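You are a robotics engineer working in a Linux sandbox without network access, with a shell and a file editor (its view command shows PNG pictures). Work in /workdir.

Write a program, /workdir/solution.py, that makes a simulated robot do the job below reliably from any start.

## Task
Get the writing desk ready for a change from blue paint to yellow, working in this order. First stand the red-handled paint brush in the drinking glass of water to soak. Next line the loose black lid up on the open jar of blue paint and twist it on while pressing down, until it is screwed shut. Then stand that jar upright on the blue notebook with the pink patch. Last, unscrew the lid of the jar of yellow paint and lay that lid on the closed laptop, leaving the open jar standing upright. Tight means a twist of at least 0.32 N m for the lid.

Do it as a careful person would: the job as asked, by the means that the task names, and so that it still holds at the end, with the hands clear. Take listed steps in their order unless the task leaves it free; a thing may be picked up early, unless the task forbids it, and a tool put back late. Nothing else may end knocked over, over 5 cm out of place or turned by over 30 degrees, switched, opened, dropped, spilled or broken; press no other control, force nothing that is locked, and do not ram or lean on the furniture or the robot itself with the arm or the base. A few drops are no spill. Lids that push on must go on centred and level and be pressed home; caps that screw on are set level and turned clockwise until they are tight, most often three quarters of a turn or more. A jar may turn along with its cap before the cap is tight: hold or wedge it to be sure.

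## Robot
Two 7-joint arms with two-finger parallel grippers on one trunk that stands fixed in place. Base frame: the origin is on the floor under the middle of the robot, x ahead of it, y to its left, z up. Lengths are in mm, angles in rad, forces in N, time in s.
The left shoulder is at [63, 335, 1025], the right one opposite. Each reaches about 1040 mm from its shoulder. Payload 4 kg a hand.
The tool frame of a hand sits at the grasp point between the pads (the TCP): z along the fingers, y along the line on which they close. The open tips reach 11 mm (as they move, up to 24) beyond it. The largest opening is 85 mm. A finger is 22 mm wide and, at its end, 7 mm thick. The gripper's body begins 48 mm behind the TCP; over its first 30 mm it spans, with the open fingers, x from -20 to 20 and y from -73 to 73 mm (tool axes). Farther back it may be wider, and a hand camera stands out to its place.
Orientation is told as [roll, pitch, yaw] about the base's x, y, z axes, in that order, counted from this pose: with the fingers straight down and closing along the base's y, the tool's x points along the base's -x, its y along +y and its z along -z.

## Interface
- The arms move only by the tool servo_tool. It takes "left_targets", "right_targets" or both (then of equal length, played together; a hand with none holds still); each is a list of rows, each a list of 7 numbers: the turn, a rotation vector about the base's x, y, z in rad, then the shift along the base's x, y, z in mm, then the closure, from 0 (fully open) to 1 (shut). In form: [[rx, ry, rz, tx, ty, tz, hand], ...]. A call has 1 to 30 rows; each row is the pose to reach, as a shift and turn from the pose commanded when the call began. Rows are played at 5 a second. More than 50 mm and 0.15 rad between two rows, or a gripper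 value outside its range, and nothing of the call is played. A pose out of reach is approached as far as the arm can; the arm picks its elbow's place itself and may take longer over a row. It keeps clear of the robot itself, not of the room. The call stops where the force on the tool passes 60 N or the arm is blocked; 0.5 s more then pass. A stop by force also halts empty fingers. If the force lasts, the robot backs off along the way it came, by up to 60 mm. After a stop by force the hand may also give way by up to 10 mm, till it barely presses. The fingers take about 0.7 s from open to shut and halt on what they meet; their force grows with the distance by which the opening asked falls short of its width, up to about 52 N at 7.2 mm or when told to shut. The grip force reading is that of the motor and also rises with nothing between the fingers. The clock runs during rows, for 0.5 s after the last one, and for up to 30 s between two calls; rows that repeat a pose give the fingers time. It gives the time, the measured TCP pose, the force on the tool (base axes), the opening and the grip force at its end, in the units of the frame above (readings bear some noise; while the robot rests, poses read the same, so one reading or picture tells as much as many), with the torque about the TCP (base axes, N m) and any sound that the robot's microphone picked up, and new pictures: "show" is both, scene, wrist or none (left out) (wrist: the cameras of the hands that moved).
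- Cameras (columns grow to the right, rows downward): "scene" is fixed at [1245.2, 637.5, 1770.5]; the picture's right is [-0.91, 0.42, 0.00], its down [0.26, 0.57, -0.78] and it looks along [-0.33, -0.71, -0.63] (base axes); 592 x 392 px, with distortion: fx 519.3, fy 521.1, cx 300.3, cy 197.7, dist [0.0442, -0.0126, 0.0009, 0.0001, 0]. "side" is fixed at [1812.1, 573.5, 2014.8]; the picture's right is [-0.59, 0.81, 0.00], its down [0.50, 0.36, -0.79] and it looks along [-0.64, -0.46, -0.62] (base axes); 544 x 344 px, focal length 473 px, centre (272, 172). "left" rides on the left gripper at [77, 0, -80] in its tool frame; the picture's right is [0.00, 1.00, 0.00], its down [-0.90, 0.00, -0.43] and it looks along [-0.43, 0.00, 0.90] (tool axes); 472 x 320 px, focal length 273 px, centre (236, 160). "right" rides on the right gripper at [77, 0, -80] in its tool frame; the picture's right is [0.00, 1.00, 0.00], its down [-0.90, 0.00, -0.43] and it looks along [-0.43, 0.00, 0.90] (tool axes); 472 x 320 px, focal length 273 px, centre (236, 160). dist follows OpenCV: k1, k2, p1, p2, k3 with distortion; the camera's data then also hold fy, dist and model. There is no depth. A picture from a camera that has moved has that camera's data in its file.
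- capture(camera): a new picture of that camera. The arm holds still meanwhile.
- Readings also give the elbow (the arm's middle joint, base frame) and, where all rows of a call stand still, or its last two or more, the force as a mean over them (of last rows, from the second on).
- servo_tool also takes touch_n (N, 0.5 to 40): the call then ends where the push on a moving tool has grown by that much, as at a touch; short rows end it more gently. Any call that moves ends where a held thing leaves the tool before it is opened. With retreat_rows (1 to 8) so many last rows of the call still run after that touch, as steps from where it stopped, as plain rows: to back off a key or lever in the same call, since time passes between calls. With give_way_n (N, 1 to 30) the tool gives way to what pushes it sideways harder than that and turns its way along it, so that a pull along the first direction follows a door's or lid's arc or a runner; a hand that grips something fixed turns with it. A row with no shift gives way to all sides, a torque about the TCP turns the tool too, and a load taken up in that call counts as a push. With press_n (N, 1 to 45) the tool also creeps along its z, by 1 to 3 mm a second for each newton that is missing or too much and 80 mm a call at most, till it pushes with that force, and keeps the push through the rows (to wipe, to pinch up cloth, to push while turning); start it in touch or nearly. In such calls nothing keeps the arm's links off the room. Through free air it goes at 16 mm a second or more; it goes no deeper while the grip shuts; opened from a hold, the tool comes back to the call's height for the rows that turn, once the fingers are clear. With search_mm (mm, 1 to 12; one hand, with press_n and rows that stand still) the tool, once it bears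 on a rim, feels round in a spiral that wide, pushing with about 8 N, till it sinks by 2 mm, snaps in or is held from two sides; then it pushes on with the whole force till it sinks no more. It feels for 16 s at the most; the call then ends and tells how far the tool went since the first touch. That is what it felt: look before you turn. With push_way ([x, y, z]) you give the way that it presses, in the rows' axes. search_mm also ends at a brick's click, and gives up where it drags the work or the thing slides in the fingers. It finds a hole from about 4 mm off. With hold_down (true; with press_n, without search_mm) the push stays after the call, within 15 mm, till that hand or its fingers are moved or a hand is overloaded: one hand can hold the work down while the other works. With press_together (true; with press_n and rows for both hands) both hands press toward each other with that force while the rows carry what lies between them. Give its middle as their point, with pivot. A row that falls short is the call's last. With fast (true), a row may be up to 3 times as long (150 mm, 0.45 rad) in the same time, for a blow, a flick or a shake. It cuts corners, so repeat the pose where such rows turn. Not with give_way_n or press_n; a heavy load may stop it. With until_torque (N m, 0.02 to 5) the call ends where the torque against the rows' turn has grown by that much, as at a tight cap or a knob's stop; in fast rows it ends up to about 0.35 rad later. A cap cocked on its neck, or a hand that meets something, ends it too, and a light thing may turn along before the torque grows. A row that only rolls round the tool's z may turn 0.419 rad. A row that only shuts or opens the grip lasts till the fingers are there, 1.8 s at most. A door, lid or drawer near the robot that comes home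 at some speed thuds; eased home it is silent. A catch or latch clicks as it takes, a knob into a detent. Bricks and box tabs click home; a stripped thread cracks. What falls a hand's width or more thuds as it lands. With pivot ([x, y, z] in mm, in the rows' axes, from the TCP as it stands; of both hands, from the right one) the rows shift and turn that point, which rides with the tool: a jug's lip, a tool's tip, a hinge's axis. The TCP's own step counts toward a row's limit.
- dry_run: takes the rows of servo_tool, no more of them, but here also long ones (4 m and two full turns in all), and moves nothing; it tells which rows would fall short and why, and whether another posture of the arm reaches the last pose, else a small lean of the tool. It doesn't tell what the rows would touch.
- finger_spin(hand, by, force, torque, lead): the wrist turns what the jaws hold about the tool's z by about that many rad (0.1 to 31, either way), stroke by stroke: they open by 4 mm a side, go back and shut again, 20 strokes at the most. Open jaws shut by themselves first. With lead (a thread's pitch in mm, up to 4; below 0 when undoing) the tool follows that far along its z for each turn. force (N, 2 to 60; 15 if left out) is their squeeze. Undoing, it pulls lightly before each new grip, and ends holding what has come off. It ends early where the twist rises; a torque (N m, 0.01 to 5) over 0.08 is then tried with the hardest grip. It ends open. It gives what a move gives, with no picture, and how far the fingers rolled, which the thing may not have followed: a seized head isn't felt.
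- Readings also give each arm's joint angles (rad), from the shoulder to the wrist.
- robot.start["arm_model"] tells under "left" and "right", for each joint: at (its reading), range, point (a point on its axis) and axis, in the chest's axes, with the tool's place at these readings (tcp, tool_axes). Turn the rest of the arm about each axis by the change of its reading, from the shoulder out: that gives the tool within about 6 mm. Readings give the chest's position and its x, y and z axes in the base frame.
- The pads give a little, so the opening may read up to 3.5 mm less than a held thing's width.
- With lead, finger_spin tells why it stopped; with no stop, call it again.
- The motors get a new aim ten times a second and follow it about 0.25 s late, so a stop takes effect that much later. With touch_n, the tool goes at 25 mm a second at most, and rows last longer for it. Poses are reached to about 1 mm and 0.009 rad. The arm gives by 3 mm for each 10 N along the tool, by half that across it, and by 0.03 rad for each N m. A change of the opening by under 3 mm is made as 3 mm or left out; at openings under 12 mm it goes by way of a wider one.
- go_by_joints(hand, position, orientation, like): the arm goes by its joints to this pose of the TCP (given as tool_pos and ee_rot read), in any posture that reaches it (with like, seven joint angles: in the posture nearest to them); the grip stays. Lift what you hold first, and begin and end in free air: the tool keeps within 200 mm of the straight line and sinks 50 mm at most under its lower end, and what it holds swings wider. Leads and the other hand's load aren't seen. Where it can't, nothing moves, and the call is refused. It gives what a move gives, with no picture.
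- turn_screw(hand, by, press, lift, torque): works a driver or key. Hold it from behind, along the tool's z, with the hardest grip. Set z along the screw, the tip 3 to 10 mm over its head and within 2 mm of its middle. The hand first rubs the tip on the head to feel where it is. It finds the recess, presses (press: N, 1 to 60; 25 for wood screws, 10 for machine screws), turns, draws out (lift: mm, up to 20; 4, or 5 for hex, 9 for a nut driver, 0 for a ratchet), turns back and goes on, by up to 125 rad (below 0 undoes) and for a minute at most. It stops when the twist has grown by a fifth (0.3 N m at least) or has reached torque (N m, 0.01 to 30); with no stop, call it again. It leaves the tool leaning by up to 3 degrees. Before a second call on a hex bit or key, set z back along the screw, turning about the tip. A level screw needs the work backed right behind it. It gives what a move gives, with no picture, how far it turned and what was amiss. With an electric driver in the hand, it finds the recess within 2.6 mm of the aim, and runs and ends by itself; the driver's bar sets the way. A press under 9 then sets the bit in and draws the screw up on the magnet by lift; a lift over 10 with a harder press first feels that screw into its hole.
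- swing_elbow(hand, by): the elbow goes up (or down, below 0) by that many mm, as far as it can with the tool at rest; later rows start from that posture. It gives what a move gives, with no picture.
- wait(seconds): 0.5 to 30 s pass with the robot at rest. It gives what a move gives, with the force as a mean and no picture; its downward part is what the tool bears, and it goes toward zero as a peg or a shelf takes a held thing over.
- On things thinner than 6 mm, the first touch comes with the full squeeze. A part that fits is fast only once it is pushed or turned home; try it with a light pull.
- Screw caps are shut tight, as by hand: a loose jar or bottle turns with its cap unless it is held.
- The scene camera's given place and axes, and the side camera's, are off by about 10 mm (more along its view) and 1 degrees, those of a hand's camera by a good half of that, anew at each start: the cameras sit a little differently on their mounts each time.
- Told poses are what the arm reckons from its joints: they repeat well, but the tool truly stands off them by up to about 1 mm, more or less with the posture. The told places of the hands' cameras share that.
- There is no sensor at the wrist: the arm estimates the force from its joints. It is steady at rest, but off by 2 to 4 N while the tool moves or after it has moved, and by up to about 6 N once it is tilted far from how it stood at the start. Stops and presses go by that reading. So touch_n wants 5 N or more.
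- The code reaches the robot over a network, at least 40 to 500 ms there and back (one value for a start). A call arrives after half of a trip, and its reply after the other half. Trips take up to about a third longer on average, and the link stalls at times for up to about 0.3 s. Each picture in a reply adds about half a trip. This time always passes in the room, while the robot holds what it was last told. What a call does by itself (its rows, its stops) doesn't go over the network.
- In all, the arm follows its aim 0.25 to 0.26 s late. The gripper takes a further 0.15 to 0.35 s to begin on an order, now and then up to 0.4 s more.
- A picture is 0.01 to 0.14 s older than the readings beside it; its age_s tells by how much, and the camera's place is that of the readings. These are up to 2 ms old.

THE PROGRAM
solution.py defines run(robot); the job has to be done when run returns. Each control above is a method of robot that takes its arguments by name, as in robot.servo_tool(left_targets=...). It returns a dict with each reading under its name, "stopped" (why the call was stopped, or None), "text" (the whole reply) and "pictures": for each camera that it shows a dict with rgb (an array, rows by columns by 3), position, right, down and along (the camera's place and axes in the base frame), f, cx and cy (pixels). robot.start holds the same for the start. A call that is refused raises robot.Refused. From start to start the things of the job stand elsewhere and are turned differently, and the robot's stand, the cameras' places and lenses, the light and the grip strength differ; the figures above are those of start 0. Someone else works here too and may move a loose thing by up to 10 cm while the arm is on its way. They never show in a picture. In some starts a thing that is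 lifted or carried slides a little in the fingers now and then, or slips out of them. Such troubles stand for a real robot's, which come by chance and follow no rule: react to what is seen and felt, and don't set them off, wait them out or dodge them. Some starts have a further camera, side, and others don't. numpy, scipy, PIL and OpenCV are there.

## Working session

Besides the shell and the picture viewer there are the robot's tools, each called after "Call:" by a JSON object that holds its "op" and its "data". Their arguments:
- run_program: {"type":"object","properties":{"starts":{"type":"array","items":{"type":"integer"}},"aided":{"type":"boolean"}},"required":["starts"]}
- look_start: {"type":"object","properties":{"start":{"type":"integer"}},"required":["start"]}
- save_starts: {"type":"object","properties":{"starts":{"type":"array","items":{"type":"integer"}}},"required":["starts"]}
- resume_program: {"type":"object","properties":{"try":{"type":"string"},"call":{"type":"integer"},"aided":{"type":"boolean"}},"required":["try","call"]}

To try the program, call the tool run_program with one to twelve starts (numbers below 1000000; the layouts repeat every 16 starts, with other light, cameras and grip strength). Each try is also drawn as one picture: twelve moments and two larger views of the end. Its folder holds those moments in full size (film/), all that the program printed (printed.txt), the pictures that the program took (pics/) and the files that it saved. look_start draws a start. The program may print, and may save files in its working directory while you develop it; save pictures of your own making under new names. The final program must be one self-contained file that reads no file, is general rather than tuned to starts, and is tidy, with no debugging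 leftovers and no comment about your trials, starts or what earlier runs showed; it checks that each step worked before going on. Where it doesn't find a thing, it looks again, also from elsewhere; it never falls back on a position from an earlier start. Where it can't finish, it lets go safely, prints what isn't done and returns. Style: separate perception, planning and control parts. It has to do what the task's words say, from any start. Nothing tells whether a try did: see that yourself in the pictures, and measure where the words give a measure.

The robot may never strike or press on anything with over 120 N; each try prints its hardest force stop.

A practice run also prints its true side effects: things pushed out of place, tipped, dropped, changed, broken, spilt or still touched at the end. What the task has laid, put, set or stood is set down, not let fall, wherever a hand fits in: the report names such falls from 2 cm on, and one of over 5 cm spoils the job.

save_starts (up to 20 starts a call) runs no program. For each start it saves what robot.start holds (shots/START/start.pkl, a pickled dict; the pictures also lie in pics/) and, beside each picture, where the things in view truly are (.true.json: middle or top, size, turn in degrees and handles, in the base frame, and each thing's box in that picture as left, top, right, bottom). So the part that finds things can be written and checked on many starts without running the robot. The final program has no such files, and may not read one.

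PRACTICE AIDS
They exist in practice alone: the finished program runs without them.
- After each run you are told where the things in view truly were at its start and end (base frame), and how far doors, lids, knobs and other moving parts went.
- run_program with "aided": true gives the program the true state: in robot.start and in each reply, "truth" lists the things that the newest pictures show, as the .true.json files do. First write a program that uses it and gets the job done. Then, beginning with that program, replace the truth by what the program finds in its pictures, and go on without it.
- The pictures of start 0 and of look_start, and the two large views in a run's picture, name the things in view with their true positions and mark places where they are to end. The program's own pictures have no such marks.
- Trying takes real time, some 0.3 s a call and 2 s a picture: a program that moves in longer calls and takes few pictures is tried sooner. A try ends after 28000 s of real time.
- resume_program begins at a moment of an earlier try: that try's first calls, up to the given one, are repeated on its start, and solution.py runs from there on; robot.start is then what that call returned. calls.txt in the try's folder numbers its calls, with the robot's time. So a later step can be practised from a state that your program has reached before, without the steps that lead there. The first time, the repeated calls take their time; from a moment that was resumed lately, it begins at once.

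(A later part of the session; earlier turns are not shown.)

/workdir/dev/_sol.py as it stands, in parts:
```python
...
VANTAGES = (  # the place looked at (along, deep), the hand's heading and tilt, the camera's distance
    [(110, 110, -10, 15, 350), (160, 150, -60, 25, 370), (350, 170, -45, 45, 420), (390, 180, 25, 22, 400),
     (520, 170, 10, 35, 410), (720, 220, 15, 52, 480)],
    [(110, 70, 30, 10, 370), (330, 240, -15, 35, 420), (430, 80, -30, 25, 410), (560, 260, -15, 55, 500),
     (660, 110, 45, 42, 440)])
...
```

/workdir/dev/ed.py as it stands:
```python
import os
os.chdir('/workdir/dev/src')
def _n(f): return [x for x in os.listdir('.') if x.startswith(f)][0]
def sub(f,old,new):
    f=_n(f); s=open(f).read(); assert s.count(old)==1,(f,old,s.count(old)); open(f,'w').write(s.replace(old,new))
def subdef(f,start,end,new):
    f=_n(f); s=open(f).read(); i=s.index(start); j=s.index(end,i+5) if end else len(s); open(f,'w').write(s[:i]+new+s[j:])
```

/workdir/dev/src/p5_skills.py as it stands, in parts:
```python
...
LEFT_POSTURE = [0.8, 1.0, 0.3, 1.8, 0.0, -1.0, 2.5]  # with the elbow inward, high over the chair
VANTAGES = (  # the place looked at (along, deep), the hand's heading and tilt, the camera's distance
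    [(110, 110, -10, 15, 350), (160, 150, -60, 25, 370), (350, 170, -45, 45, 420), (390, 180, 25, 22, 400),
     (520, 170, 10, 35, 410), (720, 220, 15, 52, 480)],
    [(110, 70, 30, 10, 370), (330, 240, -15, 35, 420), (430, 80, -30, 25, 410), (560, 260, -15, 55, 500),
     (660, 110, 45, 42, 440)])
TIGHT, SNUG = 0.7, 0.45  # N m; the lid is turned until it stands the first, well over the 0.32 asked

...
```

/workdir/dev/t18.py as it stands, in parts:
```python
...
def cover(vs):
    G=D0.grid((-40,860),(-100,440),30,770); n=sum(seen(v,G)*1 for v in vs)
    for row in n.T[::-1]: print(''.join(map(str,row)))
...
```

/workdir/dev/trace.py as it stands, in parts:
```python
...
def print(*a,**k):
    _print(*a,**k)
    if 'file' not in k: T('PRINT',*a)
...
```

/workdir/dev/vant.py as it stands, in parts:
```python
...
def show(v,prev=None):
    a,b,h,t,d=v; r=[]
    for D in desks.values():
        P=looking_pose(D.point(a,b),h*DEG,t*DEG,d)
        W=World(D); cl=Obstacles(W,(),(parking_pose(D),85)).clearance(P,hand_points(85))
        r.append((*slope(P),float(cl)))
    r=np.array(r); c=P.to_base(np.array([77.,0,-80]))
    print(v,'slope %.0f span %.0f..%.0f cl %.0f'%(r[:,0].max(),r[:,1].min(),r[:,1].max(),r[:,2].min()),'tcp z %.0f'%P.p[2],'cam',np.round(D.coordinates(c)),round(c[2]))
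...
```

```bash
cd /workdir/dev; cat t18.py; echo ------; cat vant.py; echo ------; cat lay.py; echo -----; cat trace.py src/trace.py 2>/dev/null; cat build.sh; cat tr.sh; cat lib.py; ls
```

```text
from vant import *
D0=list(desks.values())[0]
def fake(P):
    R=P.R@CAM.R; c=dict(position=P.to_base(CAM.p),right=R[:,0],down=R[:,1],along=R[:,2],f=273,cx=236,cy=160,rgb=np.zeros((320,472,3),np.uint8))
    return View(c,list(P.to_base(corners_of(hand_boxes(85)[:7]))),Calibration(np.zeros(6),np.ones(3)))
def seen(v,G):
    V=fake(looking_pose(D0.point(*v[:2]),v[2]*DEG,v[3]*DEG,v[4])); p=V.project(G).astype(int)
    ok=(p[...,0]>4)&(p[...,0]<468)&(p[...,1]>4)&(p[...,1]<316); return ok&~V.hidden[p[...,1].clip(0,319),p[...,0].clip(0,471)]
def okay(v):
    for D in desks.values():
        P=looking_pose(D.point(*v[:2]),v[2]*DEG,v[3]*DEG,v[4]); s,sp=slope(P)
        if s>72 or sp>705: return False
    return min(Obstacles(World(D),(),(parking_pose(D),85)).clearance(looking_pose(D.point(*v[:2]),v[2]*DEG,v[3]*DEG,v[4]),hand_points(85)) for D in desks.values())>=15 and P.p[2]>=985
def cover(vs):
    G=D0.grid((-40,860),(-100,440),30,770); n=sum(seen(v,G)*1 for v in vs)
    for row in n.T[::-1]: print(''.join(map(str,row)))
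if __name__=='__main__':
  cover(VANTAGES[0])
  for name,reg,A,B in(('nb',((-20,260),(-70,240)),(80,110,140,170,200),(50,80,110,140,170)),('back',((240,520),(150,410)),(300,340,380,420),(200,240,280)),('far',((480,860),(100,410)),(560,620),(220,260,300))):
    G=D0.grid(*reg,14,770); out=[]
    for v in itertools.product(A,B,range(-90,91,15),range(0,56,5),range(320,501,20)):
        P=looking_pose(list(desks.values())[3].point(*v[:2]),v[2]*DEG,v[3]*DEG,v[4])
        if slope(P)[0]<72 and P.p[2]>=985 and slope(P)[1]<630: out.append((round(seen(v,G).mean(),2),v))
    out.sort(reverse=True); got={}
    for c,v in out[:2500]:
        if v[2] not in got and okay(v): got[v[2]]=(c,v)
    print(name,list(got.values()))
------
from lay import *
desks={tuple(world_of(s).desk.corner.round(-1)):world_of(s).desk for s in range(16)}
def slope(P):
    w=P.backed(WRIST_TO_TOOL).p-SHOULDERS['right']; s=length(w)
    return (np.arcsin(w[...,2]/s)+np.arccos(np.clip((UPPER_ARM**2+s**2-FOREARM**2)/(2*UPPER_ARM*s),-1,1)))/DEG,s
def show(v,prev=None):
    a,b,h,t,d=v; r=[]
    for D in desks.values():
        P=looking_pose(D.point(a,b),h*DEG,t*DEG,d)
        W=World(D); cl=Obstacles(W,(),(parking_pose(D),85)).clearance(P,hand_points(85))
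        r.append((*slope(P),float(cl)))
    r=np.array(r); c=P.to_base(np.array([77.,0,-80]))
    print(v,'slope %.0f span %.0f..%.0f cl %.0f'%(r[:,0].max(),r[:,1].min(),r[:,1].max(),r[:,2].min()),'tcp z %.0f'%P.p[2],'cam',np.round(D.coordinates(c)),round(c[2]))
if __name__=='__main__':
  for V in VANTAGES:
    for v in V: show(v)
  print()
  for v in eval(sys.argv[1]): show(v)
  for p in [(490,-370,1040),(540,-370,1030),(550,-350,1030),(560,-370,1030)]: print(p,slope(Pose(p,0.)))
------
from lib import *
def world_of(s):
    T=truth(s%16); f=lambda n,g=lambda t:True:[t for t in T if t['name']==n and g(t)]
    C=lambda t,z=761.:at_height(t.get('centre',t.get('top')),z)
    nb=f('notebook')[0]; desk=Desk(np.zeros(3),-45*DEG); desk.corner=at_height(C(nb)-120*desk.along-135*level(desk.inward),760)
    lap=f('laptop')[0]; W=World(desk,Slab(C(nb,772),nb['yaw']*DEG,NOTEBOOK_SIZE),Slab(C(lap,778),lap['yaw']*DEG,LAPTOP_SIZE))
    W.glass=C((f('drinking glass')+f('water glass')+[dict(centre=[825,-371,0])])[0]); W.lid=desk.point(280,81); W.yellow_jar=desk.point(510,90)
    W.blue_jar=C([t for t in f('paint jar') if apart(C(t),W.yellow_jar)>10][0]); W.brush=Brush(desk.point(75,-42,776.2),desk.point(75,198,776.2)); W.capped=frozenset(['yellow_jar'])
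    r=np.random.default_rng(s)
    while s>=16:
        W.glass=desk.point(r.uniform(315,505),r.uniform(120,285)); W.blue_jar=desk.point(r.uniform(330,510),r.uniform(50,305))
        if min(apart(W.glass,W.blue_jar),apart(W.glass,W.yellow_jar),apart(W.glass,W.lid))>98 and min(apart(W.blue_jar,W.yellow_jar),apart(W.blue_jar,W.lid))>74 and W.laptop.inset(W.glass)<-60 and W.laptop.inset(W.blue_jar)<-48: break
    return W
def plan_all(W,tag=''):
    import time
    t=time.time(); ab=lambda p:'(%d,%d)'%tuple(int(round(float(x))) for x in W.desk.coordinates(p))
    sc=lambda c,n:f'[{n} {c.handle.grip.__name__[:-5]} h{c.grip.heading/DEG:.0f} t{c.grip.tilt/DEG:.0f} z{c.route[0].p[2]-c.grip.p[2]:.0f}>{ab(c.foot)}]'
    ss=lambda st:f'(H{st.hold.heading/DEG-135:.0f} t{st.tilt/DEG:.0f} {st.sweep[0]/DEG:.0f}..{st.sweep[1]/DEG:.0f})'
    park=(parking_pose(W.desk),78); O=lambda *n:Obstacles(W,n,park)
    o=f'{tag} g{ab(W.glass)} b{ab(W.blue_jar)}'
    def carry(name,cost,tag,g=None):
        nonlocal o
        c=plan_carry(W,name,cost,O(name),g)
        if c: o+=sc(c,tag); setattr(W,name,c.foot)
        return c
    def station(name,tilts):
        fetch=lambda:plan_station(W,name,tilts) or(carry(name,lambda f:station_costs(W,name,tilts,f),'fetch') and plan_station(W,name,tilts))
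        st=fetch()
        if not st and W.lid is not None and carry('lid',lambda f:slab_costs(W.notebook,f),'clear'): st=fetch()
        if not st and not W.brush.standing and carry('glass',lambda f:glass_costs(W,name,f),'GLASS'): st=fetch()
        return st
    try:
        st=station('blue_jar',[0.]); o+=ss(st)
        h=plan_lean(W,W.brush.mapped(brush_grip(W.brush.foot,W.brush.heading).to_own),O('brush','glass')); tip=W.glass+9*UP-20*level(h); W.brush=Brush(tip,tip+240*unit(W.glass+125*UP+35*level(h)-tip))
        o+=f' lean{h/DEG:.0f}'
        st=station('blue_jar',[0.]); o+=ss(st); W.lid=None; W.capped|={'blue_jar'}
        carry('blue_jar',lambda f:slab_costs(W.notebook,f),'shelve').foot
        need=tilt_for_laptop(W); tilts=sorted(np.arange(0,37,6)*DEG,key=lambda t:(t<need,t)); st=station('yellow_jar',tilts); o+=f' need{need/DEG:.0f}'+ss(st)
        W.lid=lid_on(W.yellow_jar)+20*UP; g=lid_grip(W.lid,st.sweep[1],st.tilt)
        c=carry('lid',lambda f:slab_costs(W.laptop,f),'lay',g)
        if not c:
            carry('lid',lambda f:regrip_costs(W,f),'regrip',g).foot; c=carry('lid',lambda f:slab_costs(W.laptop,f),'lay')
        o+=f' in{W.laptop.inset(c.foot):.0f}'
    except (Trouble,AttributeError) as e: o+=f' FAIL {e}'
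    print(o,round(time.time()-t),flush=True)
if __name__=='__main__':
    import sys
    for s in map(int,sys.argv[1:]): plan_all(world_of(s),s)
-----


# ---- dev trace
import time as _time, sys as _sys
_call=Rig.call; _n=[0]; _t0=_time.time()
def T(*a):
    with open('trace.txt','a') as f: print(*a,file=f)
def _f(x,d=1): return '['+' '.join(f'{v:.{d}f}' for v in np.ravel(x))+']'
_last=set()
def _truth(rig,reply):
    _seen.append(reply.get('truth') or [])
    for t in reply.get('truth') or []:
        k=(t['name'],str(t.get('centre')),t.get('yaw'),t.get('tilt'))
        if t['name'] in('lid','paint jar','paint brush','drinking glass','notebook','laptop') and k not in _last: _last.add(k); T('      truth',*k)
def _traced(self,control,**a):
    fr=_sys._getframe(1); names=[]
    while fr and fr.f_code.co_name!='run': names.append(fr.f_code.co_name); fr=fr.f_back
    try: r=_call(self,control,**a)
    except Trouble as e: T('REFUSED',control,e); raise
    _n[0]+=1; side=a.get('hand') or a.get('camera') or('left' if 'left_targets' in a else 'right')
    who='/'.join(n for n in names[::-1] if n not in('play','follow','do','attempt'))
    if control=='capture': T(_n[0],who,side); _truth(self,r); return r
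    if control=='dry_run': T(_n[0],who,r['text'][:200]); return r
    arm=getattr(self,side); P=arm.pose; o=self.left if arm is self.right else self.right
    opts={k:v for k,v in a.items() if not k.endswith('targets') and k not in('like','position','orientation','hand')}
    T(_n[0],f"{r.get('clock')}",who,side[0].upper(),len(a.get(side+'_targets',[])),opts or '',_f(P.p),f'h{P.heading/DEG:.1f} t{P.tilt/DEG:.1f} w{arm.opening:.1f}'+(f' g{float(arm.read("gripper_force")):.0f}' if 'grasp' in names else ''),'F',_f(arm.read('ft_force'),0),'Tz',_f(arm.read('ft_torque')[2],2),'oTz',_f(o.read('ft_torque')[2],2),'q',_f(arm.read('joint angles'),1),(r['stopped'] or '')[:90],*[l for l in r['text'].split('\n') if 'sound' in l or 'heard' in l or 'search' in l])
    return r
Rig.call=_traced
def _wrap(name,fmt):
    f=globals()[name]
    def g(*a,**k):
        t=_time.process_time(); r=f(*a,**k); t=_time.process_time()-t
        if name!='plan_travel' or t>1: T('   >',name,fmt(r,*a),f'{t:.1f}s')
        return r
    globals()[name]=g
_o=lambda x:None if x is None else _f(x)
def _w(w,*a): return f"{set(w.capped)} "+' '.join(f'{n} {_o(getattr(w,n))}' for n in('glass','blue_jar','yellow_jar','lid'))+f" brush {w.brush and _f(w.brush.at(120))+_f(w.brush.axis,2)} nb {w.notebook and _f(w.notebook.top)} lap {w.laptop and _f(w.laptop.top)}"
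_wrap('find_things',_w); _wrap('find_again',lambda r,v,w,n,rad:f'{n} {_o(r)}'); _wrap('calibrate',lambda r,*v:_f(r.mount)); _wrap('plan_brush_fetch',lambda r,*a:f'{r[0][0]} turn{r[0][1]/DEG:.0f} t{r[0][2]/DEG:.0f} to {_f(r[1].p)} h{r[1].heading/DEG:.0f}')
_wrap('find_held_brush',lambda r,v,h,held:f'{r and _f(r.tip)+_f(r.axis,2)} expected {_f(held.tip)}'); _wrap('find_brush_again',lambda r,*a:r and _f(r.at(120))+_f(r.axis,2))
_wrap('plan_carry',lambda c,w,n,*a:c and f'{n} {c.handle.grip.__name__} h{c.grip.heading/DEG:.0f} t{c.grip.tilt/DEG:.0f} lift{c.route[0].p[2]-c.grip.p[2]:.0f} to {_f(c.foot)}')
_wrap('glass_change',lambda r,*a:f'{r:.3f}'); _wrap('plan_travel',lambda r,*a:' '.join(_f(p.p,0) for p in r[:2]))
_print=print
def print(*a,**k):
    _print(*a,**k)
    if 'file' not in k: T('PRINT',*a)
import pickle as _pk
_ft=find_things; _k=[0]; _seen=[]
def _plain(x):
    import dataclasses
    return {f.name:_plain(getattr(x,f.name)) for f in dataclasses.fields(x)} if dataclasses.is_dataclass(x) else x
def find_things(views,before):
    w=_ft(views,before); _k[0]+=1
    _pk.dump(dict(views=[({**v.picture,'rgb':cv2.imencode('.png',v.picture['rgb'])[1]},[np.float32(b) for b in v.blockers]) for v in views],cal=_plain(views[0].calibration),before=_plain(before),after=_plain(w),truth=[t for x in _seen[-len(views):] for t in x]),open(f'survey{_k[0]:02d}.pkl','wb'))
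    return w
#!/bin/bash
# build.sh [extra files...] -> solution.py ; with no args: final build
cd /workdir/dev; cat src/p*.py "$@" > /workdir/solution.py; python3 -m py_compile /workdir/solution.py && wc -l /workdir/solution.py
#!/bin/bash
# tr.sh RUN FROM TO : compact trace without truth lines
grep -v "^      truth" /workdir/runs/$1/trace.txt | sed -n "${2:-1},${3:-999}p" | sed -e 's/work\///; s/soak_brush/SB/; s/close_blue_jar/CB/; s/open_yellow_jar/OY/; s/shelve_blue_jar/SH/; s/find_station\/fetched\///; s/stopped in row/@/; s/ (right hand)//; s/ (left hand)//; s/the force on the tool changed by as much as was asked.*/TOUCH/; s/the torque grew by the amount asked.*/TORQUE/' | if [ -z "$Q" ]; then sed -e 's/ q \[[^]]*\]//'; else cat; fi | cut -c1-${W:-230}
import glob,sys,types
src=''.join(open(f).read() for f in sorted(glob.glob('/workdir/dev/src/p*.py')))
open('/workdir/dev/_sol.py','w').write(src)
from _sol import *
from ds import *
np.set_printoptions(precision=1,suppress=True,linewidth=170)
CAM=Frame([76.9,0,-78.9],np.array([[0,1,0],[-0.9026,0,-0.4305],[-0.4305,0,0.9026]]).T)
def hand_of(c):
    R=np.stack([c['right'],c['down'],c['along']],-1)@CAM.R.T; return Frame(c['position']-R@CAM.p,R)
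def view(c,w=85,mount=None):
    return View(c,list(hand_of(c).to_base(corners_of(hand_boxes(w)[:7]))),mount)
X.pkl
_sol.py
build.sh
cases.py
common.py
ds.py
e1.py
e2.py
e3.py
e4.py
e5.py
e6.py
e7.py
ed.py
errs.py
explib.py
he.py
ik.py
lay.py
lib.py
old_cases.pkl
ov.py
pn.py
sh.py
src
t1.py
t10.py
t11.py
t12.py
t13.py
t14.py
t15.py
t16.py
t17.py
t18.py
t19.py
t2.py
t3.py
t4.py
t5.py
t6.py
t7.py
t8.py
t9.py
tr.sh
trace.py
vant.py
x1.py
x2.py
x3.py
x4.py
```

```bash
cd /workdir/dev; cat > t20.py <<'E'
from t18 import *
S1=[(110,80,30,0,400),(200,50,-75,45,400),(350,170,-45,45,420),(390,180,25,22,400),(520,170,10,35,410),(720,220,15,52,480)]
S1b=[(110,80,30,0,400),(200,50,-15,5,380),(350,170,-45,45,420),(390,180,25,22,400),(520,170,10,35,410),(720,220,15,52,480)]
S2=[(110,140,60,0,400),(140,80,-90,35,380),(380,240,-30,30,380),(430,80,-30,25,410),(560,260,-15,55,500),(660,110,45,42,440)]
for S in (VANTAGES[0],S1,S1b,S2):
    for v in S: show(v)
    cover(S); print()
E
python3 t20.py
```

```text
(110, 110, -10, 15, 350) slope 83 span 436..526 cl 20 tcp z 1008 cam [146. 162.] 1105
(160, 150, -60, 25, 370) slope 79 span 461..548 cl 20 tcp z 1026 cam [159. 153.] 1131
(350, 170, -45, 45, 420) slope 69 span 489..553 cl 20 tcp z 1046 cam [350.  30.] 1157
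(390, 180, 25, 22, 400) slope 62 span 602..696 cl 20 tcp z 1057 cam [413. 188.] 1160
(520, 170, 10, 35, 410) slope 67 span 543..631 cl 20 tcp z 1056 cam [464. 131.] 1165
(720, 220, 15, 52, 480) slope 63 span 537..626 cl 20 tcp z 1081 cam [534. 113.] 1190
111111222223344444443333222111
122111112244444544443333322111
222211222344444433333333322111
223333222334444433333333331111
233333322223344433334333332111
233333343333334443344333332111
233333444433334444444433332211
223333444444344444444433322221
223333344445544443444443322221
123333344445554444444443322222
223333344444444544344443222222
222333323444344444234444222222
222333223444344333223444222222
221232222444434333222343112222
211122222443321333111322212222
111122211422222332112222212222
011122000111101111111221112211
000111000011101111112111121111

(110, 80, 30, 0, 400) slope 71 span 553..646 cl 20 tcp z 1042 cam [276. 125.] 1122
(200, 50, -75, 45, 400) slope 65 span 499..552 cl 20 tcp z 1027 cam [267. -66.] 1138
(350, 170, -45, 45, 420) slope 69 span 489..553 cl 20 tcp z 1046 cam [350.  30.] 1157
(390, 180, 25, 22, 400) slope 62 span 602..696 cl 20 tcp z 1057 cam [413. 188.] 1160
(520, 170, 10, 35, 410) slope 67 span 543..631 cl 20 tcp z 1056 cam [464. 131.] 1165
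(720, 220, 15, 52, 480) slope 63 span 537..626 cl 20 tcp z 1081 cam [534. 113.] 1190
111111222234444544443333222111
222222224444444554443333322111
222222233444444443333333322111
222223333434444443333333331111
122333333323344443334333332111
033333343443334444344333332111
133333444443334445444433332211
223333444443344445444433322221
223333344444444444444443322221
223333344445444444544443322222
223333344444444444444443222222
222333323444344444334444222222
222333223444443334323444222222
222332222444433333222343112222
222222222443321333111322212222
222222222433323332112222212222
222222222222222111111221112211
222121122222211111112111121111

(110, 80, 30, 0, 400) slope 71 span 553..646 cl 20 tcp z 1042 cam [276. 125.] 1122
(200, 50, -15, 5, 380) slope 71 span 540..632 cl 17 tcp z 1031 cam [266. 165.] 1117
(350, 170, -45, 45, 420) slope 69 span 489..553 cl 20 tcp z 1046 cam [350.  30.] 1157
(390, 180, 25, 22, 400) slope 62 span 602..696 cl 20 tcp z 1057 cam [413. 188.] 1160
(520, 170, 10, 35, 410) slope 67 span 543..631 cl 20 tcp z 1056 cam [464. 131.] 1165
(720, 220, 15, 52, 480) slope 63 span 537..626 cl 20 tcp z 1081 cam [534. 113.] 1190
111111222223333444443333222111
222222223333333444443333322111
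222222222333333333333333322111
222332222323333333333333331111
123333322212233333334333332111
033333343332223333344333332111
133333444442223334444433332211
223333444443233334444433322221
223333344444443333444443322221
223333344445444433444443322222
223333344444444444344443222222
222333323444344444334444222222
111333223444444444323444222222
112332222444434444322343112222
112222222443322444111322212222
122222222433323443112222212222
222222222222222222111221112211
222122222221122222112111121111

(110, 140, 60, 0, 400) slope 69 span 560..653 cl 16 tcp z 1042 cam [276.  95.] 1122
(140, 80, -90, 35, 380) slope 71 span 492..568 cl 20 tcp z 1026 cam [185.  35.] 1136
(380, 240, -30, 30, 380) slope 63 span 561..651 cl 20 tcp z 1032 cam [372. 211.] 1140
(430, 80, -30, 25, 410) slope 64 span 586..660 cl 20 tcp z 1066 cam [431.  83.] 1171
(560, 260, -15, 55, 500) slope 72 span 470..539 cl 20 tcp z 1087 cam [437.  47.] 1196
(660, 110, 45, 42, 440) slope 57 span 602..697 cl 20 tcp z 1072 cam [535. 110.] 1183
000012234442222222333322222222
000012344444222222333333322222
100003345555432222223333333222
111033345555543222223333332222
111233445555553333322333332222
112233445544434333333443332222
122233445444434444444444433222
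222234433344434444444444433332
222333333344444454444444433332
222223333444333344344444333322
222223333444233344334444333322
222233334444223343333443233322
222233333222332243333432233322
222233322222221132333232223222
122232222222211122223222223222
122222222232111111110122233211
222222222321111111110112222111
222211122311111111101112221111
```

```bash
cd /workdir/dev; python3 - <<'E'
from ed import *
subdef('p5','VANTAGES = (','TIGHT, SNUG','''VANTAGES = (  # the place looked at (along, deep), the hand's heading and tilt, the camera's distance
    [(110, 80, 30, 0, 400), (200, 50, -75, 45, 400), (350, 170, -45, 45, 420), (390, 180, 25, 22, 400),
     (520, 170, 10, 35, 410), (720, 220, 15, 52, 480)],
    [(660, 110, 45, 42, 440), (560, 260, -15, 55, 500), (430, 80, -30, 25, 410), (380, 240, -30, 30, 380),
     (140, 80, -90, 35, 380), (110, 140, 60, 0, 400)])
''')
E
grep -n "VANTAGES = " -A8 src/p5_skills.py; ./tr.sh 021_start1118 | grep -v survey/ | sed -n 1,60p | cut -c1-200; grep -h "stand_brush/travel" /workdir/runs/0{16,17,19,21}*/trace.txt | cut -c1-170 | head -40
```

```text
6:VANTAGES = (  # the place looked at (along, deep), the hand's heading and tilt, the camera's distance
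7-    [(110, 80, 30, 0, 400), (200, 50, -75, 45, 400), (350, 170, -45, 45, 420), (390, 180, 25, 22, 400),
8-     (520, 170, 10, 35, 410), (720, 220, 15, 52, 480)],
9-    [(660, 110, 45, 42, 440), (560, 260, -15, 55, 500), (430, 80, -30, 25, 410), (380, 240, -30, 30, 380),
10-     (140, 80, -90, 35, 380), (110, 140, 60, 0, 400)])
11-TIGHT, SNUG = 0.7, 0.45  # N m; the lid is turned until it stands the first, well over the 0.32 asked
12-
13-
14-@dataclass
1 1.5 get_ready/move R 4  [489.6 -369.6 1039.5] h-180.0 t0.1 w85.1 F [1 -2 -0] Tz [-0.11] oTz [0.05] 
2 get_ready/look right
3 5.3 get_ready/move R 11  [490.3 -370.1 1040.4] h-104.8 t0.1 w85.1 F [-2 -1 -0] Tz [-0.08] oTz [0.06] 
4 8.3 get_ready/move R 11  [490.1 -370.6 1039.8] h-30.1 t-0.1 w85.1 F [-1 -0 0] Tz [0.01] oTz [0.05] 
5 19.7 get_ready/jump L 0  [639.1 32.2 1030.2] h112.6 t-55.2 w85.1 F [-2 -1 3] Tz [0.32] oTz [-0.04] 
6 20.7 get_ready/jump/move L 1  [639.2 32.2 1030.5] h112.5 t-54.8 w85.1 F [-2 -0 3] Tz [0.32] oTz [-0.04] 
7 22.2 get_ready/move L 4  [574.7 -31.2 1059.3] h137.7 t-45.1 w85.1 F [0 1 2] Tz [0.01] oTz [0.02] 
8 get_ready/look left
9 24.1 get_ready/move L 4  [638.5 32.2 1100.6] h117.2 t-34.9 w85.1 F [-0 1 0] Tz [-0.02] oTz [-0.09] 
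10 get_ready/look left
11 26.2 get_ready/move L 4  [689.9 81.2 1048.5] h102.9 t-50.0 w85.1 F [-1 2 2] Tz [0.24] oTz [0.08] 
12 get_ready/look left
13 27.9 get_ready/move L 3  [638.7 32.0 1031.4] h112.5 t-54.9 w85.1 F [-2 -0 3] Tz [0.21] oTz [0.12] 
14 get_ready/look left
   > calibrate [0.7 -2.9 6.2 -12.9 -9.9 -11.8] 1.4s
   > calibrate [-0.8 -1.3 -5.9 -7.2 10.4 1.2] 1.4s
   > find_things {'yellow_jar'} glass [756.9 -416.5 761.0] blue_jar [860.7 -318.9 761.0] yellow_jar [749.5 -199.5 761.0] lid [579.3 -354.0 761.0] brush [433.0 -496.2 776.2][0.72 -0.69 0.00] nb [504.3 
   > plan_carry blue_jar jar_grip h5 t16 lift16 to [652.8 -289.2 761.0] 7.6s
30 69.0 SB/carry/take/open_to R 2  [813.4 -206.6 1079.9] h14.8 t51.7 w78.4 F [0 1 -1] Tz [-0.12] oTz [0.25] 
31 71.8 SB/carry/take/travel/move R 9  [836.1 -320.1 884.8] h5.3 t16.0 w78.1 F [-1 -1 0] Tz [-0.04] oTz [0.32] 
32 SB/carry/take/look_again/look right
   > find_again blue_jar [862.6 -319.4 761.0] 0.0s
33 76.9 SB/carry/take/approach/move R 20 {'touch_n': 12} [862.7 -320.4 797.7] h4.8 t16.1 w78.4 F [0 -2 -1] Tz [0.02] oTz [0.34] 
34 79.2 SB/carry/take/grasp/open_to R 2  [862.7 -320.1 798.0] h4.8 t16.1 w57.6 g60 F [-0 -2 -1] Tz [-0.03] oTz [0.33] 
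35 85.9 SB/carry/move R 30  [760.9 -308.9 813.8] h-54.8 t16.0 w57.6 F [-1 -2 -3] Tz [0.02] oTz [0.37] 
36 89.9 SB/carry/move R 16  [653.2 -289.7 813.6] h-55.3 t16.0 w57.6 F [-0 -3 -1] Tz [-0.08] oTz [0.36] 
37 92.6 SB/carry/touch_down/creep R 10 {'touch_n': 6} [653.4 -289.9 800.1] h-55.3 t16.0 w57.6 F [-1 -0 -1] Tz [0.01] oTz [0.35] 
38 93.8 SB/carry/touch_down/creep R 2  [653.4 -289.9 798.7] h-55.3 t16.0 w57.6 F [-0 -1 -0] Tz [0.05] oTz [0.33] 
39 94.9 SB/carry/touch_down/creep R 2  [653.8 -289.6 798.3] h-55.3 t16.0 w57.6 F [-1 -3 7] Tz [0.04] oTz [0.35] 
40 96.1 SB/carry/touch_down/creep R 2  [653.6 -289.5 798.4] h-55.3 t15.9 w57.6 F [-0 -2 0] Tz [0.01] oTz [0.35] 
41 97.6 SB/carry/release/open_to R 2  [653.6 -289.5 798.5] h-55.3 t15.9 w78.1 F [-0 -2 -1] Tz [0.01] oTz [0.36] 
42 100.0 SB/carry/release/move R 8  [638.6 -268.7 885.4] h-55.2 t16.0 w78.1 F [-1 -2 -2] Tz [-0.21] oTz [0.36] 
   > find_things {'yellow_jar'} glass [757.1 -416.2 761.0] blue_jar [652.7 -289.6 761.0] yellow_jar [749.2 -199.2 761.0] lid [579.3 -354.0 761.0] brush [432.0 -494.9 776.2][0.72 -0.69 0.00] nb [504.3 
58 133.4 SB/take_brush/open_to R 2  [801.1 -195.0 1080.5] h14.7 t52.1 w36.5 F [-0 0 1] Tz [-0.07] oTz [0.35] 
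59 138.1 SB/take_brush/travel/move R 18  [471.5 -533.4 887.0] h-43.8 t-0.2 w36.5 F [-1 -1 -2] Tz [-0.02] oTz [0.16] 
60 SB/take_brush/look right
   > find_brush_again [432.6 -497.0 776.2][0.70 -0.71 0.00] 0.1s
61 142.9 SB/take_brush/approach/move R 18 {'touch_n': 12} [471.6 -535.2 798.1] h-45.2 t0.1 w36.5 F [-0 -1 0] Tz [0.10] oTz [0.17] 
62 144.9 SB/take_brush/grasp/open_to R 2  [471.5 -535.7 798.3] h-45.2 t0.1 w8.3 g59 F [-0 -1 0] Tz [0.12] oTz [0.17] 
63 146.4 SB/take_brush/move R 4  [471.6 -536.2 837.6] h-45.2 t0.2 w8.3 F [-1 1 -3] Tz [-0.03] oTz [0.18] 
64 148.6 SB/stand_brush/travel/move R 17  [480.4 -464.4 926.3] h-39.4 t14.2 w0.0 F [-0 -2 -1] Tz [-0.10] oTz [0.29] @ 6: the held thing left the tool; the commanded pose is now the heard: thud, thud
PRINT While trying to stand the brush in the glass: the right hand was @ 6: the held thing left the tool; the commanded pose is now the measured one.
65 150.1 let_go/release/open_to R 2  [480.4 -464.2 926.4] h-39.4 t14.2 w20.0 F [-2 -2 -1] Tz [-0.11] oTz [0.30]  heard: thud
66 152.5 let_go/release/move R 8  [463.0 -449.7 1014.3] h-39.3 t14.3 w20.0 F [0 -1 -1] Tz [-0.10] oTz [0.39] 
   > find_things {'yellow_jar'} glass [757.1 -416.0 761.0] blue_jar [653.0 -289.7 761.0] yellow_jar [749.5 -199.5 761.0] lid [579.3 -354.0 761.0] brush None nb [504.3 -505.0 772.0] lap [1029.7 -172.6 
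   > find_things {'yellow_jar'} glass [756.9 -416.2 761.0] blue_jar [653.0 -289.5 761.0] yellow_jar [749.2 -199.2 761.0] lid [579.3 -354.0 761.0] brush None nb [504.3 -504.7 772.0] lap [1029.1 -172.9 
PRINT While trying to look the desk over: there is no sign of the brush.
   > find_things {'yellow_jar'} glass [756.9 -416.0 761.0] blue_jar [652.8 -289.7 761.0] yellow_jar [749.5 -199.2 761.0] lid [579.5 -353.7 761.0] brush None nb [504.7 -505.0 772.0] lap [1029.1 -172.9 
   > find_things {'yellow_jar'} glass [756.6 -416.0 761.0] blue_jar [653.0 -289.5 761.0] yellow_jar [749.5 -199.2 761.0] lid [579.3 -353.5 761.0] brush None nb [504.3 -505.0 772.0] lap [1028.8 -173.3 
PRINT While trying to look the desk over: there is no sign of the brush.
   > find_things {'yellow_jar'} glass [757.1 -416.2 761.0] blue_jar [652.8 -289.7 761.0] yellow_jar [749.5 -199.2 761.0] lid [579.5 -353.7 761.0] brush None nb [504.7 -505.0 772.0] lap [1029.4 -172.6 
   > find_things {'yellow_jar'} glass [756.9 -416.0 761.0] blue_jar [653.0 -289.5 761.0] yellow_jar [749.2 -199.0 761.0] lid [579.5 -353.7 761.0] brush None nb [504.7 -504.7 772.0] lap [1029.1 -172.9 
PRINT While trying to look the desk over: there is no sign of the brush.
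   > find_things {'yellow_jar'} glass [756.9 -416.0 761.0] blue_jar [652.9 -289.6 761.0] yellow_jar [749.5 -199.2 761.0] lid [579.3 -353.7 761.0] brush None nb [504.3 -505.3 772.0] lap [1029.7 -172.6 
   > find_things {'yellow_jar'} glass [756.9 -416.2 761.0] blue_jar [653.0 -289.2 761.0] yellow_jar [749.2 -199.0 761.0] lid [579.5 -353.5 761.0] brush None nb [504.3 -505.0 772.0] lap [1028.8 -172.9 
PRINT While trying to look the desk over: there is no sign of the brush.
   > find_things {'yellow_jar'} glass [757.1 -416.2 761.0] blue_jar [652.8 -289.7 761.0] yellow_jar [749.5 -199.2 761.0] lid [579.3 -353.7 761.0] brush None nb [504.3 -505.3 772.0] lap [1029.7 -172.6 
   > find_things {'yellow_jar'} glass [756.6 -416.2 761.0] blue_jar [652.8 -289.5 761.0] yellow_jar [749.5 -199.0 761.0] lid [579.3 -353.7 761.0] brush None nb [504.3 -505.0 772.0] lap [1029.4 -172.6 
PRINT While trying to look the desk over: there is no sign of the brush.
   > find_things {'yellow_jar'} glass [757.1 -416.2 761.0] blue_jar [652.7 -289.6 761.0] yellow_jar [749.5 -199.2 761.0] lid [579.3 -354.0 761.0] brush None nb [504.3 -505.0 772.0] lap [1029.4 -172.6 
61 150.5 work/soak_brush/stand_brush/travel/move R 18  [760.4 -371.7 1086.6] h-15.0 t74.9 w8.4 F [-0 1 -1] Tz [0.28] oTz [-0.10] q [0.9 0.9 1.4 1.9 0.5 -0.6 -1.3] 
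60 121.6 work/soak_brush/stand_brush/travel/move R 16  [850.0 -449.0 1088.0] h-14.6 t74.7 w8.8 F [-2 2 1] Tz [-0.33] oTz [-0.21] q [0.3 0.7 0.7 1.6 0.3 -0.4 -0.7] 
37 73.4 work/soak_brush/stand_brush/travel/move R 18  [737.1 -440.7 1086.5] h-15.0 t74.9 w8.6 F [-0 -1 2] Tz [0.06] oTz [-0.41] q [0.7 0.8 1.4 2.0 0.6 -0.7 -1.2] 
62 160.5 work/soak_brush/stand_brush/travel/move R 15  [760.3 -371.6 1087.3] h-14.5 t75.1 w8.7 F [-2 -2 0] Tz [0.52] oTz [-0.26] q [-0.3 0.6 -0.6 1.9 2.4 0.8 -2.4] 
61 136.7 work/soak_brush/stand_brush/travel/move R 16  [849.1 -449.5 1087.2] h-15.3 t74.7 w8.4 F [-5 -0 2] Tz [-0.06] oTz [-0.13] q [-0.3 0.7 -0.4 1.6 2.5 0.5 -2.4] 
37 79.9 work/soak_brush/stand_brush/travel/move R 15  [737.2 -439.6 1087.7] h-14.8 t74.8 w8.6 F [1 0 2] Tz [-0.03] oTz [-0.21] q [-0.5 0.5 -0.5 2.0 2.7 0.7 -2.6] 
61 164.2 work/soak_brush/stand_brush/travel/move R 15  [760.4 -371.0 1088.0] h-14.6 t75.0 w8.7 F [-1 -0 1] Tz [0.37] oTz [-0.14] q [0.8 0.8 1.2 1.9 0.3 -0.5 -1.0] 
103 279.4 work/soak_brush/stand_brush/travel/move R 16  [798.6 -340.2 1087.4] h-14.7 t75.1 w8.8 F [0 -2 -1] Tz [0.33] oTz [0.08] q [0.9 0.9 1.3 1.8 0.5 -0.4 -1.3] 
60 135.6 work/soak_brush/stand_brush/travel/move R 20  [931.6 -375.5 1087.5] h-5.0 t75.1 w8.4 F [1 -3 -1] Tz [0.19] oTz [0.16] q [-0.2 0.8 -0.4 1.3 2.5 0.3 -2.3] 
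91 214.9 work/soak_brush/stand_brush/travel/move R 20  [930.6 -376.4 1087.3] h-5.0 t74.8 w8.4 F [2 -3 -0] Tz [0.24] oTz [0.16] q [-0.3 0.8 -0.5 1.3 2.5 0.4 -2.2] 
61 180.6 work/soak_brush/stand_brush/travel/move R 15  [752.0 -363.7 1087.5] h-14.9 t75.2 w8.0 F [-0 4 -1] Tz [-0.67] oTz [-0.28] q [-0.1 0.5 -0.2 1.9 2.5 0.7 -2.6] 
36 79.3 work/soak_brush/stand_brush/travel/move R 20  [842.9 -373.9 1088.3] h-10.0 t74.7 w8.0 F [-1 3 -2] Tz [-0.36] oTz [0.00] q [0.7 0.9 1.2 1.7 0.6 -0.5 -1.3] 
36 79.0 work/soak_brush/stand_brush/travel/move R 16  [737.0 -440.7 1087.4] h-14.5 t75.3 w8.3 F [2 -2 2] Tz [0.12] oTz [-0.23] q [0.6 0.7 1.1 2.0 0.4 -0.6 -0.8] 
70 188.0 work/soak_brush/stand_brush/travel/move R 16  [774.0 -311.9 1088.4] h-15.2 t74.7 w8.7 F [2 -1 1] Tz [0.35] oTz [0.42] q [1.0 1.0 1.5 1.8 0.7 -0.5 -1.7] 
66 148.5 work/soak_brush/stand_brush/travel/move R 16  [760.0 -439.4 1087.0] h-15.1 t74.9 w8.6 F [-2 -2 -1] Tz [0.13] oTz [0.07] q [-0.4 0.6 -0.5 1.9 2.6 0.7 -2.5] 
64 148.6 work/soak_brush/stand_brush/travel/move R 17  [480.4 -464.4 926.3] h-39.4 t14.2 w0.0 F [-0 -2 -1] Tz [-0.10] oTz [0.29] q [-0.1 0.3 0.2 1.9 0.1 0.7 -0.5] stopped
```

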